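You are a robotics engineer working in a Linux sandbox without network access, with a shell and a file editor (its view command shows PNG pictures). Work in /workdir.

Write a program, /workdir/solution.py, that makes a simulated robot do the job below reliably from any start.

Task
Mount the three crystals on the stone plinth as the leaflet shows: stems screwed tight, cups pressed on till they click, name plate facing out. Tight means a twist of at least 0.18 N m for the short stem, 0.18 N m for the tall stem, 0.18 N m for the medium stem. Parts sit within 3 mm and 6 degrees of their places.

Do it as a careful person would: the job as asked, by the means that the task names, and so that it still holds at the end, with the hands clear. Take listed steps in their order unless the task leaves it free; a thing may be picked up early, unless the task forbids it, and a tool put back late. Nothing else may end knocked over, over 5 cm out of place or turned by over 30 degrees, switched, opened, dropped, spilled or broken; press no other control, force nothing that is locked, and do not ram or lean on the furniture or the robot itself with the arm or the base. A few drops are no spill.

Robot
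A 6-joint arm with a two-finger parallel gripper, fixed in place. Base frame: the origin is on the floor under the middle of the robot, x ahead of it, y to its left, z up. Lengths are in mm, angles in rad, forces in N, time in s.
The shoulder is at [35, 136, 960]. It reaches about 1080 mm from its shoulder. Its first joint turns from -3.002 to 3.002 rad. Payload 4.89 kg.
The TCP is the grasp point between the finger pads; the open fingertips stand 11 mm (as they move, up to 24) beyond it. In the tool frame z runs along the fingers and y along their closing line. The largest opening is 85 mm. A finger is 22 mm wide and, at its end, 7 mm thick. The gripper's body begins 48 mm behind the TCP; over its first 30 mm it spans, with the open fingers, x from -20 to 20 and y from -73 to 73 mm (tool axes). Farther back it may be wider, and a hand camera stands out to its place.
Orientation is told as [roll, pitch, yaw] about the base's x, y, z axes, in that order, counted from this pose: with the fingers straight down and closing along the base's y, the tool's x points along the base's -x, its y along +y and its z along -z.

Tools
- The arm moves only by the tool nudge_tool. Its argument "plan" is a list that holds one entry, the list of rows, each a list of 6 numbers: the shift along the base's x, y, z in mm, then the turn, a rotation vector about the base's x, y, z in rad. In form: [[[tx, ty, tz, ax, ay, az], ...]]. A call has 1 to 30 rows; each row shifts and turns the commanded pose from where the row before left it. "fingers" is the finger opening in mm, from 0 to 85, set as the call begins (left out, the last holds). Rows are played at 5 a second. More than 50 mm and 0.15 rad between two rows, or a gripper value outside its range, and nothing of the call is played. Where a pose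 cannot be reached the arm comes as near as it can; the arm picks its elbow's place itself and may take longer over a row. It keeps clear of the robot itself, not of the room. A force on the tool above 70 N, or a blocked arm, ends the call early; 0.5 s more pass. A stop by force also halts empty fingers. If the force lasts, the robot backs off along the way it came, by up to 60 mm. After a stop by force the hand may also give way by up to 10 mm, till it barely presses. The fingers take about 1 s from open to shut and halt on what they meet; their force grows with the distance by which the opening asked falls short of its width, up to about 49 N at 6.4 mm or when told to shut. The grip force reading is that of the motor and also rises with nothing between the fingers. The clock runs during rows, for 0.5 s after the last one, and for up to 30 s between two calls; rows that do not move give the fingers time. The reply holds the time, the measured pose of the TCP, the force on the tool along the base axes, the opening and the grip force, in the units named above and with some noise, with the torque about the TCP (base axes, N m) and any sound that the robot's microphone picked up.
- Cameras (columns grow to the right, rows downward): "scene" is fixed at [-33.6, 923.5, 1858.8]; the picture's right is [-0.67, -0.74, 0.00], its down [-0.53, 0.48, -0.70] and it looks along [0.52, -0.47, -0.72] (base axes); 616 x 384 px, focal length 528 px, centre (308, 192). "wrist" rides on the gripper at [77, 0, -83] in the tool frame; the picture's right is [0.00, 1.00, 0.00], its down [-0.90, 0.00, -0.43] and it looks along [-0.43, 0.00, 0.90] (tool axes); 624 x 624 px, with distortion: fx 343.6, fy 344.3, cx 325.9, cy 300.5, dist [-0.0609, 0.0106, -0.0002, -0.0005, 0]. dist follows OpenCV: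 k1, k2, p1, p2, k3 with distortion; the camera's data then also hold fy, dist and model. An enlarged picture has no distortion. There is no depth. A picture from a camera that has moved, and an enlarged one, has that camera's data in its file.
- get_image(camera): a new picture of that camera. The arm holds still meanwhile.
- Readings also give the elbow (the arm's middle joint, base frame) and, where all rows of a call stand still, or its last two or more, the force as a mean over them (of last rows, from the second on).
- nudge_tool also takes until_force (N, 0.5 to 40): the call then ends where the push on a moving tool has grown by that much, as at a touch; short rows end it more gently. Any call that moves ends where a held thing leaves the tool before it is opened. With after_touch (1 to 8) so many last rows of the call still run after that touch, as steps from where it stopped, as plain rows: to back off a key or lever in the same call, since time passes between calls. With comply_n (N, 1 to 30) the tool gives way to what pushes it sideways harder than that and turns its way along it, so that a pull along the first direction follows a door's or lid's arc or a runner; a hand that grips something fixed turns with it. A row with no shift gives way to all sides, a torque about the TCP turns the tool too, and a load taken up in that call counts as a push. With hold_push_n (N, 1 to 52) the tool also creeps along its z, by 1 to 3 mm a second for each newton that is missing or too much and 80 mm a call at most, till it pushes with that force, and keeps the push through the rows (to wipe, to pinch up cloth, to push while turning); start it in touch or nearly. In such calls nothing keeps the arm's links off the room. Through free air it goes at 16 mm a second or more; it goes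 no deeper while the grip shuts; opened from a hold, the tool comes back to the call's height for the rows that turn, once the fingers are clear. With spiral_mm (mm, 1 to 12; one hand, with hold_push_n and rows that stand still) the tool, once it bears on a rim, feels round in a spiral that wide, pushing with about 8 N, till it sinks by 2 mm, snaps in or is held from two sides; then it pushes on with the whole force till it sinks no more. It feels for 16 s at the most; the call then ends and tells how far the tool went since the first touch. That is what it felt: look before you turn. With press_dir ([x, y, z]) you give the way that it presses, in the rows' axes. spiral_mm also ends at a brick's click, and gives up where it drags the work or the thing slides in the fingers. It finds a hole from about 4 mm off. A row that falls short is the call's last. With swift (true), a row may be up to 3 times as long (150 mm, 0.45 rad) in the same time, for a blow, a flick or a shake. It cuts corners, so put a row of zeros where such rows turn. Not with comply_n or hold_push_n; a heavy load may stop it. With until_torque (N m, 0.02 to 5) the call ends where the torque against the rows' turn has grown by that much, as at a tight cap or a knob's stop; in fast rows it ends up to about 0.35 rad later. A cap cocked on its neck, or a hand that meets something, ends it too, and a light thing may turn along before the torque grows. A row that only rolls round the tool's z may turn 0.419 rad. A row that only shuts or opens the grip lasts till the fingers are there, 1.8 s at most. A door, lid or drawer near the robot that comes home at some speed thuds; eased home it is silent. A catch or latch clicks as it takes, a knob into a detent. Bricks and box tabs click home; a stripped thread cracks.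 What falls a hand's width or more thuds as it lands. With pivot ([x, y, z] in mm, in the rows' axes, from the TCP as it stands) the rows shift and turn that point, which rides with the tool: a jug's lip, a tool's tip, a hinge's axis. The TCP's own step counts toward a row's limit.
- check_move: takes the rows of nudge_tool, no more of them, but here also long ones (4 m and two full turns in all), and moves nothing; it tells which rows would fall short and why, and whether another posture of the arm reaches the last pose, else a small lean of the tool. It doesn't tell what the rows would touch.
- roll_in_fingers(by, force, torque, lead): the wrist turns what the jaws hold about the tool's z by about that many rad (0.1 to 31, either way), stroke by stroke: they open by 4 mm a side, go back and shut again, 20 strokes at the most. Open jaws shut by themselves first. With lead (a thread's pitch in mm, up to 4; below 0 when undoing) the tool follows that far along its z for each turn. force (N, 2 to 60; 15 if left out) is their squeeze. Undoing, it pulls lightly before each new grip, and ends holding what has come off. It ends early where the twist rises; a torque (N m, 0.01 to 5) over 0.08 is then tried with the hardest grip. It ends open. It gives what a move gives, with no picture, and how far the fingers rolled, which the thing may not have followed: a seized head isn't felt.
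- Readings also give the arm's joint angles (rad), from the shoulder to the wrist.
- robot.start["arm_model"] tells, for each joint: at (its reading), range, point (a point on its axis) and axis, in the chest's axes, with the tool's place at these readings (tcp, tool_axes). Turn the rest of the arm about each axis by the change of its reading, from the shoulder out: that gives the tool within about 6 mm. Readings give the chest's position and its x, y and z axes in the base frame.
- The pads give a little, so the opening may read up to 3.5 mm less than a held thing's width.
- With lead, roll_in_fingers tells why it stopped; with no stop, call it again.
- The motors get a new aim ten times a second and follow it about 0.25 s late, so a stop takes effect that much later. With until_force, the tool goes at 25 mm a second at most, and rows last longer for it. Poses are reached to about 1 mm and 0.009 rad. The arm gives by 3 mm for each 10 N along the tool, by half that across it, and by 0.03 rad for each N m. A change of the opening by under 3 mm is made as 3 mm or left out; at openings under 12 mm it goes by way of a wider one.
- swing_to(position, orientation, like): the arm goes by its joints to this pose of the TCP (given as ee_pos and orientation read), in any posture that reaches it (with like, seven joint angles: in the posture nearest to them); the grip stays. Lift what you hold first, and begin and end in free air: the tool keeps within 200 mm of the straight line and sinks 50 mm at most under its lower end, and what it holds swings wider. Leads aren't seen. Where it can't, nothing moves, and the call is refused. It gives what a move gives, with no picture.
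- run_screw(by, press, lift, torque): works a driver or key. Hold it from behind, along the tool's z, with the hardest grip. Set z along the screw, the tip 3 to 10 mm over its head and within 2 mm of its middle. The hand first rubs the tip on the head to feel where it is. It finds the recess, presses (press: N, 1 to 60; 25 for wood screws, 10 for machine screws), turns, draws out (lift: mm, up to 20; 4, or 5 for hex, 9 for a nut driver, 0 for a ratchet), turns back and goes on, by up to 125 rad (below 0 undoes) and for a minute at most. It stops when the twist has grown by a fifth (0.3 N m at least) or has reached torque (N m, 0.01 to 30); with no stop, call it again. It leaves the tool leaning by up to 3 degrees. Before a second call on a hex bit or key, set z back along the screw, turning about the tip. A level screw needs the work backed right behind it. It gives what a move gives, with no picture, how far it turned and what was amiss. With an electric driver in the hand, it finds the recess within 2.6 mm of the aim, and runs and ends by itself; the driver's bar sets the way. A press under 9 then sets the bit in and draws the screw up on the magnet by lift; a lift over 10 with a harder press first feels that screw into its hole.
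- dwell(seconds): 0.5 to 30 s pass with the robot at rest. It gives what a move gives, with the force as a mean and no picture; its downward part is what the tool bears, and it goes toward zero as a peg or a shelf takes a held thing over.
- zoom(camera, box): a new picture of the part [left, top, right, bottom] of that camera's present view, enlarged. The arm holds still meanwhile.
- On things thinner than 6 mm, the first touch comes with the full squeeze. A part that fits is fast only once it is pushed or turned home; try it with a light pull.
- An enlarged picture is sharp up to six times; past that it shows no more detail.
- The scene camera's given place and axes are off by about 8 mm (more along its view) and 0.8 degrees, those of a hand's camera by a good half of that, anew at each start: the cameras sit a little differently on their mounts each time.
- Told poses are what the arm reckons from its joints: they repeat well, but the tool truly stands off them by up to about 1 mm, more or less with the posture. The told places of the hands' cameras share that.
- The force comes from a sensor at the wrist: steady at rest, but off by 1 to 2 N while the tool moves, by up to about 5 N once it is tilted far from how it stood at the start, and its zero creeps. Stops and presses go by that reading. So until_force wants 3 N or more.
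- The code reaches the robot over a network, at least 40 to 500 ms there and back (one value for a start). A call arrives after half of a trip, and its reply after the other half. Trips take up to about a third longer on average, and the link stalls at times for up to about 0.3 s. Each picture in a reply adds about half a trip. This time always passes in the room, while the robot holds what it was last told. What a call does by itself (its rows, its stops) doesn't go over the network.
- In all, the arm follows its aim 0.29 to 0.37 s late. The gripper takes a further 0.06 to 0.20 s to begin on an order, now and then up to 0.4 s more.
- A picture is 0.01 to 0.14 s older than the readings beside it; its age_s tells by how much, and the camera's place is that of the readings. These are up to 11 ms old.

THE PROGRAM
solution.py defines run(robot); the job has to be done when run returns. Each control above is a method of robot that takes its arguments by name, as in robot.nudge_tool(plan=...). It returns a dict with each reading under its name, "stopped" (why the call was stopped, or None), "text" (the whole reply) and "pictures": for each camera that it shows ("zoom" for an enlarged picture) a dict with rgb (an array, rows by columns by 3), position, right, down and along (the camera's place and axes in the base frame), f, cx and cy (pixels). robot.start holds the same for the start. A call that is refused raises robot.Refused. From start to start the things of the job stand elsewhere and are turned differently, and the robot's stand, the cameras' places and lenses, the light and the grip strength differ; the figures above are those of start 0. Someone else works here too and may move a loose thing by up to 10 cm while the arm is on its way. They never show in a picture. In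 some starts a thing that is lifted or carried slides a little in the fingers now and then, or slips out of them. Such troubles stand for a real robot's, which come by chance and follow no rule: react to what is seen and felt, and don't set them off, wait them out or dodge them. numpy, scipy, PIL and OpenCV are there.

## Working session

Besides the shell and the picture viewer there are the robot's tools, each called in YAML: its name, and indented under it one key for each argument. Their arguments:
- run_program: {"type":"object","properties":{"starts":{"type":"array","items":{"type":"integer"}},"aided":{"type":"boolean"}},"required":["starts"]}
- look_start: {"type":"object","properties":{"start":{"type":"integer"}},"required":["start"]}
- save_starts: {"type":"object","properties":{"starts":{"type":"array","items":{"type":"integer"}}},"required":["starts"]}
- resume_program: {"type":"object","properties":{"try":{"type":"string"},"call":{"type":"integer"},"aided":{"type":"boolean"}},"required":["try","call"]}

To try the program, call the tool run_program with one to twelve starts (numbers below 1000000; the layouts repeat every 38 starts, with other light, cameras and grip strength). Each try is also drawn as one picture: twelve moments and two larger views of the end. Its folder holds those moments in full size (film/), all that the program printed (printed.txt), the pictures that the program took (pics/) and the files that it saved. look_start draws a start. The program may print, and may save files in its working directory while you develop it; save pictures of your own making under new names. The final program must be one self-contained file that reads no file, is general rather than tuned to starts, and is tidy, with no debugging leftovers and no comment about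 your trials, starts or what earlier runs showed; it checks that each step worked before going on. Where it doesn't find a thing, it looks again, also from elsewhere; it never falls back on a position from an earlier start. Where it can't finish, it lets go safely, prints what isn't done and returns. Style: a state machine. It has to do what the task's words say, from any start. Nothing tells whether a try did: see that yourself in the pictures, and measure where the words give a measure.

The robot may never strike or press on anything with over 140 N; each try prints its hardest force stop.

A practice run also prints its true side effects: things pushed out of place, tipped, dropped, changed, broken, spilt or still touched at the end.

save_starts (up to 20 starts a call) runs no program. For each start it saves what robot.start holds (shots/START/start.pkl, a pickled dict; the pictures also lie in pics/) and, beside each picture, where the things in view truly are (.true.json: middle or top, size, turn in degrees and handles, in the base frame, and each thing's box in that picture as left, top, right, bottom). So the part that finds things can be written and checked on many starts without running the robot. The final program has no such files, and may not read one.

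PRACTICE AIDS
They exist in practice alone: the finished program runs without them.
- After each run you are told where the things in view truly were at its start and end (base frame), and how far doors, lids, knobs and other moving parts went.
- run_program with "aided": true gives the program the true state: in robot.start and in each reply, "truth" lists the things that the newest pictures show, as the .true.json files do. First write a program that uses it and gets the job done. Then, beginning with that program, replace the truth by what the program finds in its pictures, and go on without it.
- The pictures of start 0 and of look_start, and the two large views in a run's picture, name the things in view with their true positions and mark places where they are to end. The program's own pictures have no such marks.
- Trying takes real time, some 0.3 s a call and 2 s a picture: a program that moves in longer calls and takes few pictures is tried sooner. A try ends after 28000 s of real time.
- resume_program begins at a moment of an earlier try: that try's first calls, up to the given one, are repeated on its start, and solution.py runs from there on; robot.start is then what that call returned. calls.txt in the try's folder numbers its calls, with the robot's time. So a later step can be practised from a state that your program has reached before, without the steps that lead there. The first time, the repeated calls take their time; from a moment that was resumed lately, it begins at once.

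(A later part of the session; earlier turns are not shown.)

```bash
cd /workdir && wc -l src/* && ls runs | tail -20
```

```text
   171 src/a_geometry.py
   330 src/b_shapes.py
   312 src/c_vision.py
   205 src/d_scene.py
   184 src/e_arm.py
   351 src/f_survey.py
   235 src/g_planner.py
   220 src/h_fitter.py
   224 src/i_job.py
  2232 total
013_start0
013_start10
013_start11
013_start12
013_start14
013_start19
013_start20
013_start21
013_start30
013_start36
013_start37
013_start8
014_start20
015_start20
016_start20
017_start20
018_start13
018_start14
018_start20
018_start8
```

```bash
cd /workdir && cat src/a_*.py src/b_*.py
```

```text
"""Mounts three crystals on a stone plinth, as the leaflet shows.

The hand camera is calibrated on the plinth, and every thing is found by fitting its
known outline to several pictures. Grips and paths are planned against a model of what
was seen. A state machine (class Job) takes the steps of the leaflet in their order.
Lengths are in mm, angles in rad, forces in N.
"""
import collections
import contextlib
import functools
import itertools

import cv2
import numpy as np
from scipy import ndimage
from scipy.spatial.transform import Rotation

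X, Y, Z = np.eye(3)
FINGERS_DOWN = np.diag([-1.0, 1.0, -1.0])


class Trouble(Exception):
    """A step did not work; it may be tried again."""


class Lost(Trouble):
    """A thing is not where it was believed to be; near is where it was last known."""

    def __init__(self, text, near=None):
        super().__init__(text)
        self.near = near


# ---------------------------------------------------------------- geometry

def unit(v):
    return v / (np.linalg.norm(v, axis=-1, keepdims=True) + 1e-12)


def turn(vector):
    """Rotation matrix of a rotation vector."""
    return cv2.Rodrigues(np.asarray(vector, float))[0]


def turn_vector(matrix):
    return Rotation.from_matrix(matrix).as_rotvec()


def angle_between(a, b):
    return float(np.arccos(np.clip(unit(a) @ unit(b), -1, 1)))


def wrapped(angle, period=2 * np.pi):
    return (angle + period / 2) % period - period / 2


def heading(yaw):
    return np.array([np.cos(yaw), np.sin(yaw), 0.0])


def yaw_of(v):
    return float(np.arctan2(v[1], v[0]))


def turn_onto(a, b):
    """The shortest rotation that takes direction a to direction b."""
    return turn(unit(np.cross(a, b)) * angle_between(a, b))


class Pose:
    """A place p and axes R (as columns). pose @ other chains two poses."""

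    def __init__(self, p=(0, 0, 0), R=np.eye(3)):
        self.p = np.array(p, float)
        self.R = np.array(R, float)

    def __matmul__(self, other):
        return Pose(self.at(other.p), self.R @ other.R)

    def inverse(self):
        return Pose(-self.p @ self.R, self.R.T)

    def at(self, local):
        return np.asarray(local) @ self.R.T + self.p

    def local(self, points):
        return (np.asarray(points) - self.p) @ self.R

    def shifted(self, by):
        return Pose(self.p + by, self.R)

    def turned(self, matrix, about):
        return Pose(about + matrix @ (self.p - about), matrix @ self.R)

    @property
    def axis(self):
        return self.R[:, 2]


def level_pose(p, yaw):
    return Pose(p, turn(yaw * Z))


class Kinematics:
    """Closed-form joint angles for the elbow-up posture, with lengths from the arm model."""

    def __init__(self, start):
        model = start["arm_model"]
        used = [0, 1, 3, 4, 5, 6]
        point = np.array(model["point"])[used]
        axis = np.array(model["axis"])[used]
        self.limits = np.array(model["range"])[used]
        self.base = point[0] + start["chest position"]
        self.upper = np.linalg.norm(np.cross(point[2] - point[1], axis[1]))
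        self.fore = np.linalg.norm(np.cross(point[3] - point[2], axis[1]))
        self.aside = (point[4] - point[0]) @ axis[1]
        self.wrist = abs((point[5] - point[4]) @ axis[4])
        self.hand = (np.array(model["tcp"]) - point[4]) @ axis[5]

    def joints(self, tool):
        """The six joint angles, or None out of reach."""
        w = tool.p - self.hand * tool.axis - self.base
        radius = np.hypot(w[0], w[1])
        if radius < 1.5 * self.aside:
            return None
        swing = yaw_of(w) - np.arcsin(self.aside / radius)
        m = turn(-swing * Z) @ tool.R @ FINGERS_DOWN
        pitch = np.arctan2(m[0, 2], m[2, 2])
        out = w @ heading(swing) - self.wrist * np.cos(pitch)
        up = w[2] + self.wrist * np.sin(pitch)
        bend = (out ** 2 + up ** 2 - self.upper ** 2 - self.fore ** 2) / (2 * self.upper * self.fore)
        if abs(bend) > 1:
            return None
        elbow = np.arccos(bend)
        lift = np.arctan2(out, up) - np.arctan2(self.fore * np.sin(elbow), self.upper + self.fore * bend)
        return np.array([swing, lift, elbow, lift + elbow - pitch,
                         np.pi / 2 + np.arcsin(np.clip(m[1, 2], -1, 1)), -np.arctan2(m[1, 0], m[1, 1])])

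    def easy_joints(self, tool, spare=1.0):
        """The joint angles if they keep away from limits and singular postures, else None."""
        q = self.joints(tool)
        if q is None or abs(q[4] - np.pi / 2) > 1.4 - 0.15 * spare:
            return None
        margin = spare * np.array([0.1, 0.1, 0.3, 0.15, 0.1, 0.1])
        return q if np.all((q > self.limits[:, 0] + margin) & (q < self.limits[:, 1] - margin)) else None

    @staticmethod
    def wrist_angles(q):
        """The hand's pitch, side lean and spin relative to the arm's plane."""
        return np.array([q[1] + q[2] - q[3], np.pi / 2 - q[4], -q[5]])

    def posed(self, point, wrist, local=(0, 0, 0)):
        """The tool pose with these wrist angles that puts a point of the tool frame at point."""
        R = turn(wrist[0] * Y) @ turn(wrist[1] * X) @ turn(wrist[2] * Z) @ FINGERS_DOWN
        aside = self.aside + R[1] @ (self.hand * Z + local)
        away = point - self.base
        R = turn((yaw_of(away) - np.arcsin(np.clip(aside / np.hypot(*away[:2]), -1, 1))) * Z) @ R
        return Pose(point - R @ local, R)

    def link_balls(self, q):
        """Balls (x, y, z, radius) that cover the forearm and the wrist."""
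        frame = level_pose(self.base, q[0])
        elbow = self.upper * np.array([np.sin(q[1]), 0, np.cos(q[1])])
        wrist = elbow + self.fore * np.array([np.sin(q[1] + q[2]), 0, np.cos(q[1] + q[2])])
        onward = turn((q[1] + q[2] - q[3]) * Y)[:, 0]
        centres = [wrist + t * (elbow - wrist) for t in np.linspace(0, 1, 8)]
        centres += [wrist + y * Y for y in (-20, 45, 90, self.aside)]
        centres += [wrist + self.aside * Y + t * onward for t in (-25, 50)]
        return np.column_stack([frame.at(centres), np.full(len(centres), 48.0)])


# ---------------------------------------------------------------- shapes
# An outline is an array of rows (point, tangent, weight) in the thing's own frame.
# A solid is a row (centre, half sizes, 1 for an upright cylinder or 0 for a box).

def line(a, b, step, weight=1.0):
    a, b = np.array(a, float), np.array(b, float)
    length = np.linalg.norm(b - a)
    n = max(1, round(length / step))
    t = (np.arange(n)[:, None] + 0.5) / n
    return np.column_stack([a + t * (b - a), np.tile([*unit(b - a), weight * length / (n * step)], (n, 1))])


def loop(corners, step):
    return np.vstack([line(a, b, step) for a, b in zip(corners, corners[1:] + corners[:1])])


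def rectangle(hx, hy, z, step, y=0.0):
    return loop([(-hx, y - hy, z), (hx, y - hy, z), (hx, y + hy, z), (-hx, y + hy, z)], step)


def circle(centre, radius, step):
    n = max(8, round(2 * np.pi * radius / step))
    a = (np.arange(n) + 0.5) * 2 * np.pi / n
    out = np.column_stack([np.cos(a), np.sin(a), np.zeros(n)])
    return np.column_stack([np.add(centre, radius * out), np.cross(Z, out), np.ones(n)])


def box(hx, hy, z0, z1, x=0.0, y=0.0):
    return [x, y, (z0 + z1) / 2, hx, hy, (z1 - z0) / 2, 0]


def cylinder(radius, z0, z1, x=0.0, y=0.0):
    return [x, y, (z0 + z1) / 2, radius, radius, (z1 - z0) / 2, 1]


class Facets:
    """The edges of a convex body, each given by its ends and the normals of its two faces."""

    def __init__(self, sides, step):
        lines = [line(a, b, step) for a, b, _ in sides]
        self.edges = np.vstack(lines)
        self.faces = np.repeat([faces for _, _, faces in sides], [len(points) for points in lines], axis=0)

    def outline(self, eye):
        edges = self.edges.copy()
        faces = (np.einsum("nij,nj->ni", self.faces, eye - edges[:, :3]) > 0).sum(1)
        edges[:, 6] *= np.array([0.0, 1.0, 0.3])[faces]
        return edges[faces > 0]


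class Flat:
    """A thing that stands level and shows the same edges from anywhere above."""

    def __init__(self, edges, solids, colour, patch):
        self.edges = np.vstack(edges)
        self.solids = np.array(solids, float)
        self.colour = colour
        self.patch = np.array(patch, float)
        self.middle = self.patch.mean(0)
        self.size = self.radius = np.linalg.norm(self.edges[:, :3] - self.middle, axis=1).max()

    def outline(self, eye):
        return self.edges


class Slab(Flat):
    """A thin plate that stands on its long edge, with its faces toward y."""

    def __init__(self, hx, hy, height, colour):
        sides = []
        for a, b, c in ((X, Y, Z), (Y, Z, X), (Z, X, Y)):
            for u, v in itertools.product((-b, b), (-c, c)):
                ends = (np.array([-a, a]) + u + v + Z) * [hx, hy, height / 2]
                sides.append((*ends, (u, v)))
        self.facets = Facets(sides, 2)
        super().__init__([self.facets.edges], [box(hx, hy, 0, height)], colour,
                         [(x, 0, 0.6 * height + z) for x, z, _ in sheet(hx - 3, 0.3 * height, 0)])

    def outline(self, eye):
        return self.facets.outline(eye)


class Turned:
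    """A solid of revolution about z, given by its profile (radius, height) from the foot up."""

    STEP = 1.6
    symmetry = None

    def __init__(self, profile, solids, colour):
        self.profile = np.array(profile, float)
        self.solids = np.array(solids, float)
        self.colour = colour
        self.radius, self.height = self.profile.max(0)
        self.middle = self.height / 2 * Z
        self.size = np.hypot(self.radius, self.height / 2)
        section = np.zeros((int(4 * self.height) + 9, int(8 * self.radius) + 17), np.uint8)
        self._middle = section.shape[1] // 2
        both = np.vstack([self.profile, self.profile[::-1] * [-1, 1]])
        cv2.fillPoly(section, [np.rint(4 * both + [self._middle, 4]).astype(np.int32)], 1)
        self._section = cv2.erode(section, np.ones((5, 5), np.uint8))
        cloud = np.random.default_rng(0).uniform([-self.radius, -self.radius, 0],
                                                 [self.radius, self.radius, self.height], (900, 3))
        self.patch = cloud[self._inside(cloud)][:120]
        self._cache = {}

    def _inside(self, points):
        rows, columns = self._section.shape
        r = np.rint(4 * np.hypot(points[..., 0], points[..., 1])).astype(int) + self._middle
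        z = np.rint(4 * points[..., 2]).astype(int) + 4
        return self._section[np.clip(z, 0, rows - 1), np.minimum(r, columns - 1)] > 0

    def unhidden(self, edges, eye):
        ray = unit(eye - edges[:, :3])[:, None] * np.arange(1.0, 70.0, 0.8)[:, None]
        return edges[~self._inside(edges[:, None, :3] + ray).any(1)]

    def _outline_from(self, eye):
        """Silhouettes and creases for an eye in the x-z plane."""
        normals = unit(np.diff(self.profile, axis=0))[:, ::-1] * [1, -1]
        pieces = []
        for k, (nr, nz) in enumerate(normals):
            (r0, z0), (r1, z1) = self.profile[k:k + 2]
            c = (nr * r0 - nz * (eye[2] - z0)) / (nr * eye[0] + 1e-9)
            if abs(c) < 1:
                for s in np.sqrt(1 - c * c) * np.array([-1, 1]):
                    pieces.append(line((r0 * c, r0 * s, z0), (r1 * c, r1 * s, z1), self.STEP))
            if k > 0:
                ring = circle((0, 0, z0), r0, self.STEP)
                sight = np.column_stack([eye[0] * ring[:, 0] / r0 - r0, np.full(len(ring), eye[2] - z0)])
                faces = (sight @ normals[k - 1:k + 1].T > 0).sum(1)
                crease = 0.35 if normals[k - 1] @ normals[k] < 0.8 else 0.0
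                ring[:, 6] = np.array([0.0, 1.0, crease])[faces]
                pieces.append(ring[ring[:, 6] > 0])
        return self.unhidden(np.vstack(pieces), eye)

    def outline(self, eye):
        middle = self.height / 2 * Z
        key = round(angle_between(eye - middle, Z) / 0.04), round(2 * np.log2(np.linalg.norm(eye - middle)))
        if key not in self._cache:
            self._cache[key] = self._outline_from(middle + 2 ** (key[1] / 2) * turn(0.04 * key[0] * Y)[:, 2])
        edges, spin = self._cache[key], turn(-yaw_of(eye) * Z)
        return np.column_stack([edges[:, :3] @ spin, edges[:, 3:6] @ spin, edges[:, 6]])


class Ball(Turned):
    def __init__(self, radius, colour):
        a = np.linspace(0, np.pi, 13)
        super().__init__(radius * np.column_stack([np.sin(a), 1 - np.cos(a)]),
                         [cylinder(radius, 0.3 * radius, 1.7 * radius), cylinder(0.7 * radius, 0, 2 * radius)], colour)

    def outline(self, eye):
        sight = eye - self.radius * Z
        near = self.radius ** 2 / np.linalg.norm(sight)
        ring = circle((0, 0, near), np.sqrt(self.radius ** 2 - near ** 2), self.STEP)
        R = turn_onto(Z, sight)
        return np.column_stack([ring[:, :3] @ R.T + self.radius * Z, ring[:, 3:6] @ R.T, ring[:, 6]])


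class Clawed(Turned):
    """A cup with six prongs, one of them toward its x."""

    symmetry = np.pi / 3

    def outline(self, eye):
        prongs = []
        for out in map(heading, np.arange(6) * self.symmetry):
            a, b = 20.5 * out + 23.5 * Z, 26.3 * out + 33.5 * Z
            side = 1.3 * unit(np.cross(b - a, eye - a))
            prongs += [line(a + side, b + side, 2.3, 1.3), line(a - side, b - side, 2.3, 1.3)]
        return np.vstack([super().outline(eye), self.unhidden(np.vstack(prongs), eye)])


class Pointed(Turned):
    """A six-sided prism with a point, one corner toward its x."""

    symmetry = np.pi / 3

    def __init__(self, radius, shoulder, height, colour):
        super().__init__([(0, 0), (0.9 * radius, 0), (0.9 * radius, shoulder), (0, height)],
                         [cylinder(0.95 * radius, 0, shoulder + 5), cylinder(0.6 * radius, shoulder, height)], colour)
        low = [radius * heading(k * self.symmetry) for k in range(6)]
        high = [p + shoulder * Z for p in low]
        wall = [heading((k - 0.5) * self.symmetry) for k in range(6)]
        roof = [np.cross(high[k] - high[k - 1], height * Z - high[k]) for k in range(6)]
        self.facets = Facets([side for k in range(6) for side in (
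            (low[k - 1], low[k], (-Z, wall[k])), (high[k - 1], high[k], (wall[k], roof[k])),
            (low[k - 1], high[k - 1], (wall[k - 1], wall[k])), (high[k - 1], height * Z, (roof[k - 1], roof[k])))],
            self.STEP)

    def outline(self, eye):
        return self.facets.outline(eye)


def stem(length):
    top = length - 9
    return Turned([(0, 0), (14.5, 0), (14.5, 14), (7, 19), (7, top - 21.5), (12.5, top - 18), (12.5, top - 7),
                   (7.2, top - 4), (8, top), (4, top), (4, length - 1.5), (2.8, length), (0, length)],
                  [cylinder(14.5, 0, 15), cylinder(11, 15, 18), cylinder(7.5, 0, top),
                   cylinder(12.5, top - 19.5, top - 5.5), cylinder(4, top, length)], "brass")


def cup(radius, height, kind=Turned, more=()):
    return kind([(0, 0), (8, 0), (8, 9.5), (radius, 9.5), (radius, height), (radius - 2, height),
                 (radius - 2, CUP_FLOOR), (0, CUP_FLOOR)],
                [cylinder(8, 0, 10), cylinder(radius, 9.5, height), *more], "brass")


def sheet(hx, hy, z):
    return [(x, y, z) for x in np.linspace(-hx, hx, 8) for y in np.linspace(-hy, hy, 5)]


BENCH_HEIGHT = 740.0  # the usual height of a bench; the calibration measures the true one
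PLINTH_TOP, STUD_TOP, STUD_Y, STUD_PITCH = 34.0, 49.0, 14.0, 80.0
SLOT_Y, SLOT_TOP = -36.0, 42.0
PLATE_THICKNESS, BOARD_TOP, REST_TOP, CUP_FLOOR, PIN_LENGTH = 5.0, 10.0, 19.0, 14.0, 9.0
STUDS = (-STUD_PITCH, 0.0, STUD_PITCH)
HOLDER_Y = 75.0
HOLDER = Pose((0, HOLDER_Y, BOARD_TOP))
HALF_TURN = level_pose((0, 0, 0), np.pi)
STEMS = ("short stem", "tall stem", "medium stem")
CUPS = ("claw cup", "deep cup", "wide cup")
CRYSTALS = ("rose quartz ball", "amethyst point", "selenite tower")
FIXTURES = ("crystal board", "peg board", "plate rest")
TOPS = {"peg board": BOARD_TOP, "crystal board": BOARD_TOP, "plate rest": BOARD_TOP, "plinth": PLINTH_TOP + 3}
PEGS = list(itertools.product((-35, 35), (-65, 0, 65)))
RINGS = [(0, 9, 24), (-35, -60, 18), (35, -60, 18)]
LEAFLET = Flat([loop([(-210, -96, 3), (210, -96, 3), (210, 54, 265), (-210, 54, 265)], 10)],
               [box(210, 96 - 4.7 * k, 0, 16.6 * (k + 1), y=4.7 * k) for k in range(16)], "white",
               [(x, 75 * t - 21, 134 + 131 * t) for x, t, _ in sheet(195, 0.9, 0)])

SHAPES = {
    "plinth": Flat([rectangle(130, 50, PLINTH_TOP, 4), rectangle(49, 5, SLOT_TOP, 4, SLOT_Y)]
                   + [circle((x, STUD_Y, STUD_TOP), 3.3, 2) for x in STUDS],
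                   [box(130, 50, 0, PLINTH_TOP), box(49, 5, 0, SLOT_TOP, y=SLOT_Y)]
                   + [cylinder(4, 0, STUD_TOP, x, STUD_Y) for x in STUDS], "stone", sheet(120, 42, PLINTH_TOP)),
    "leaflet": LEAFLET,
    "other leaflet": LEAFLET,
    "peg board": Flat([rectangle(70, 100, BOARD_TOP, 5)] + [circle((x, y, 19), 4, 3) for x, y in PEGS],
                      [box(70, 100, 0, BOARD_TOP)] + [cylinder(4.5, 0, 19, x, y) for x, y in PEGS],
                      "wood", sheet(62, 92, BOARD_TOP)),
    "crystal board": Flat([rectangle(70, 100, BOARD_TOP, 5), rectangle(45, 1.5, 40, 5, HOLDER_Y)]
                          + [circle((x, y, 18), r - 3, 5) for x, y, r in RINGS],
                          [box(70, 100, 0, BOARD_TOP), box(50, 5.5, 0, 18, y=HOLDER_Y)]
                          + [cylinder(r, 0, 18, x, y) for x, y, r in RINGS], "wood", sheet(62, 62, BOARD_TOP)),
    "plate rest": Flat([rectangle(85, 30, 9, 5)], [box(85, 30, 0, 10)] + [box(5, 30, 0, REST_TOP, x) for x in (-55, 55)],
                       "wood", sheet(80, 25, 9)),
    "step plate": Flat([rectangle(110, 22, PLATE_THICKNESS, 4)]
                       + [circle((x, 0, PLATE_THICKNESS), 4.8, 2) for x in STUDS],
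                       [box(110, 22, 0, PLATE_THICKNESS)], "brass", sheet(104, 17, PLATE_THICKNESS)),
    "name plate": Flat([rectangle(45, 1.5, 30, 2)], [box(45, 1.5, 0, 30)], "black",
                       [(x, 0, 19 + z) for x, z, _ in sheet(42, 8, 0)]),
    "short stem": stem(54),
    "tall stem": stem(109),
    "medium stem": stem(79),
    "claw cup": cup(20, 22, Clawed, [cylinder(1.3, z - 2, z + 2, *(r * heading(k * np.pi / 3))[:2]) for k in range(6)
                                     for r, z in ((21, 24), (23.5, 28.5), (26, 32.5))]),
    "deep cup": cup(16, 32),
    "wide cup": cup(22, 21),
    "rose quartz ball": Ball(24, "pink"),
    "amethyst point": Pointed(13, 58, 76, "violet"),
    "selenite tower": Turned([(0, 0), (18, 0), (19, 1), (18.8, 30.5), (15.5, 32.5), (15, 47), (11.5, 49), (11, 59),
                              (7, 61), (6, 68.3), (0, 68.3)],
                             [cylinder(19, 0, 32), cylinder(15.5, 0, 48), cylinder(11.5, 0, 60), cylinder(7, 0, 68)],
                             "white"),
}

# Where each part's foot belongs in the plinth's frame, in the leaflet's order.
SEATS = {"step plate": np.array([0, STUD_Y, PLINTH_TOP])}
SEATS |= {name: np.array([x, STUD_Y, PLINTH_TOP + PLATE_THICKNESS]) for name, x in zip(STEMS, STUDS)}
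SEATS |= {name: SEATS[under] + (SHAPES[under].height - PIN_LENGTH) * Z for name, under in zip(CUPS, STEMS)}
SEATS |= {name: SEATS[under] + CUP_FLOOR * Z for name, under in zip(CRYSTALS, CUPS)}
SEATS["rose quartz ball"] += 2 * Z  # the ball rests on the prongs
SEATS["name plate"] = np.array([0, SLOT_Y, PLINTH_TOP])


# ---------------------------------------------------------------- the hand

CAMERA = Pose((77, 0, -82.1), np.array([[0, 1, 0], [-0.9028, 0, -0.43], [-0.43, 0, 0.9028]]).T)


def fingertip(gap):
    """How far the fingertips stand beyond the TCP at this opening."""
    return np.sqrt(57.5 ** 2 - (gap / 2 - 5.5) ** 2) - 33.0


@functools.lru_cache(64)
def hand_balls(gap):
    """Balls (x, y, z, radius) in the tool frame that cover the hand with a safe margin."""
    tip, half = fingertip(gap), gap / 2
    side = [(x, half + y, tip - z, 1.2) for x in (-11, -5.5, 0, 5.5, 11) for y in (0, 7.5)
            for z in (0, 6, 12, 19, 26, 33)]
    side += [(x, half + 10.5, tip - z, 5.5) for x in (-4, 4) for z in (10, 17, 24, 31, 38)]
    side += [(x, half + y, tip - 49, 14) for x in (-6, 6) for y in (13, 22)]
    for t in (0.33, 0.67, 1.0):
        side.append((0, half + 24 + t * (35 - half), tip - 49 - t * (tip + 30), 15))
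        side += [(x, 14 + (1 - t) * half, tip - 49 - t * (tip + 23), 12) for x in (-12, 12)]
    side += [(0, 18, -69, 24), (0, 35, -90, 24), (20, 20, -110, 16), (-20, 20, -110, 16)]
    middle = [(86.5, 0, -97, 26), (60, 0, -108, 19), (35, 0, -113, 19), (-40, 0, -95, 26), (-40, 0, -110, 26)]
    middle += [(0, 0, -z, 47) for z in range(130, 280, 28)]
    return np.vstack([side, np.array(side) * [1, -1, 1, 1], middle])


def hand_hulls(gap):
    """Corner points of the pieces of the hand that the camera sees."""
    tip, half = fingertip(gap), gap / 2

    def block(x, ys, zs):
        return np.array(list(itertools.product((-x, x), ys, zs)), float)

    knuckle = block(16, (half + 1, half + 31), (tip - 58, tip - 38))
    side = [block(11, (half, half + 7.5), (tip - 38, tip)), block(8, (half + 7, half + 15), (tip - 40, tip - 6)),
            np.vstack([knuckle, block(20, (5, 67), (-70, -75))])]
    return side + [hull * [1, -1, 1] for hull in side] + [block(20, (-42, 42), (-46, -75))]


def moved_balls(pose, balls):
    return np.column_stack([pose.at(balls[:, :3]), balls[:, 3]])


@functools.cache
def skin_balls(shape):
    """Small balls all over a thing, in its own frame."""
    points = []
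    for x, y, z, hx, hy, hz, is_round in shape.solids:
        for level in np.linspace(z - hz, z + hz, int(hz / 6) + 2):
            ring = circle((0, 0, level), hx, 10) if is_round else rectangle(hx, hy, level, 8)
            points.append(ring[:, :3] + [x, y, 0])
    points = np.vstack(points)
    return np.column_stack([points, np.full(len(points), 0.5)])
```

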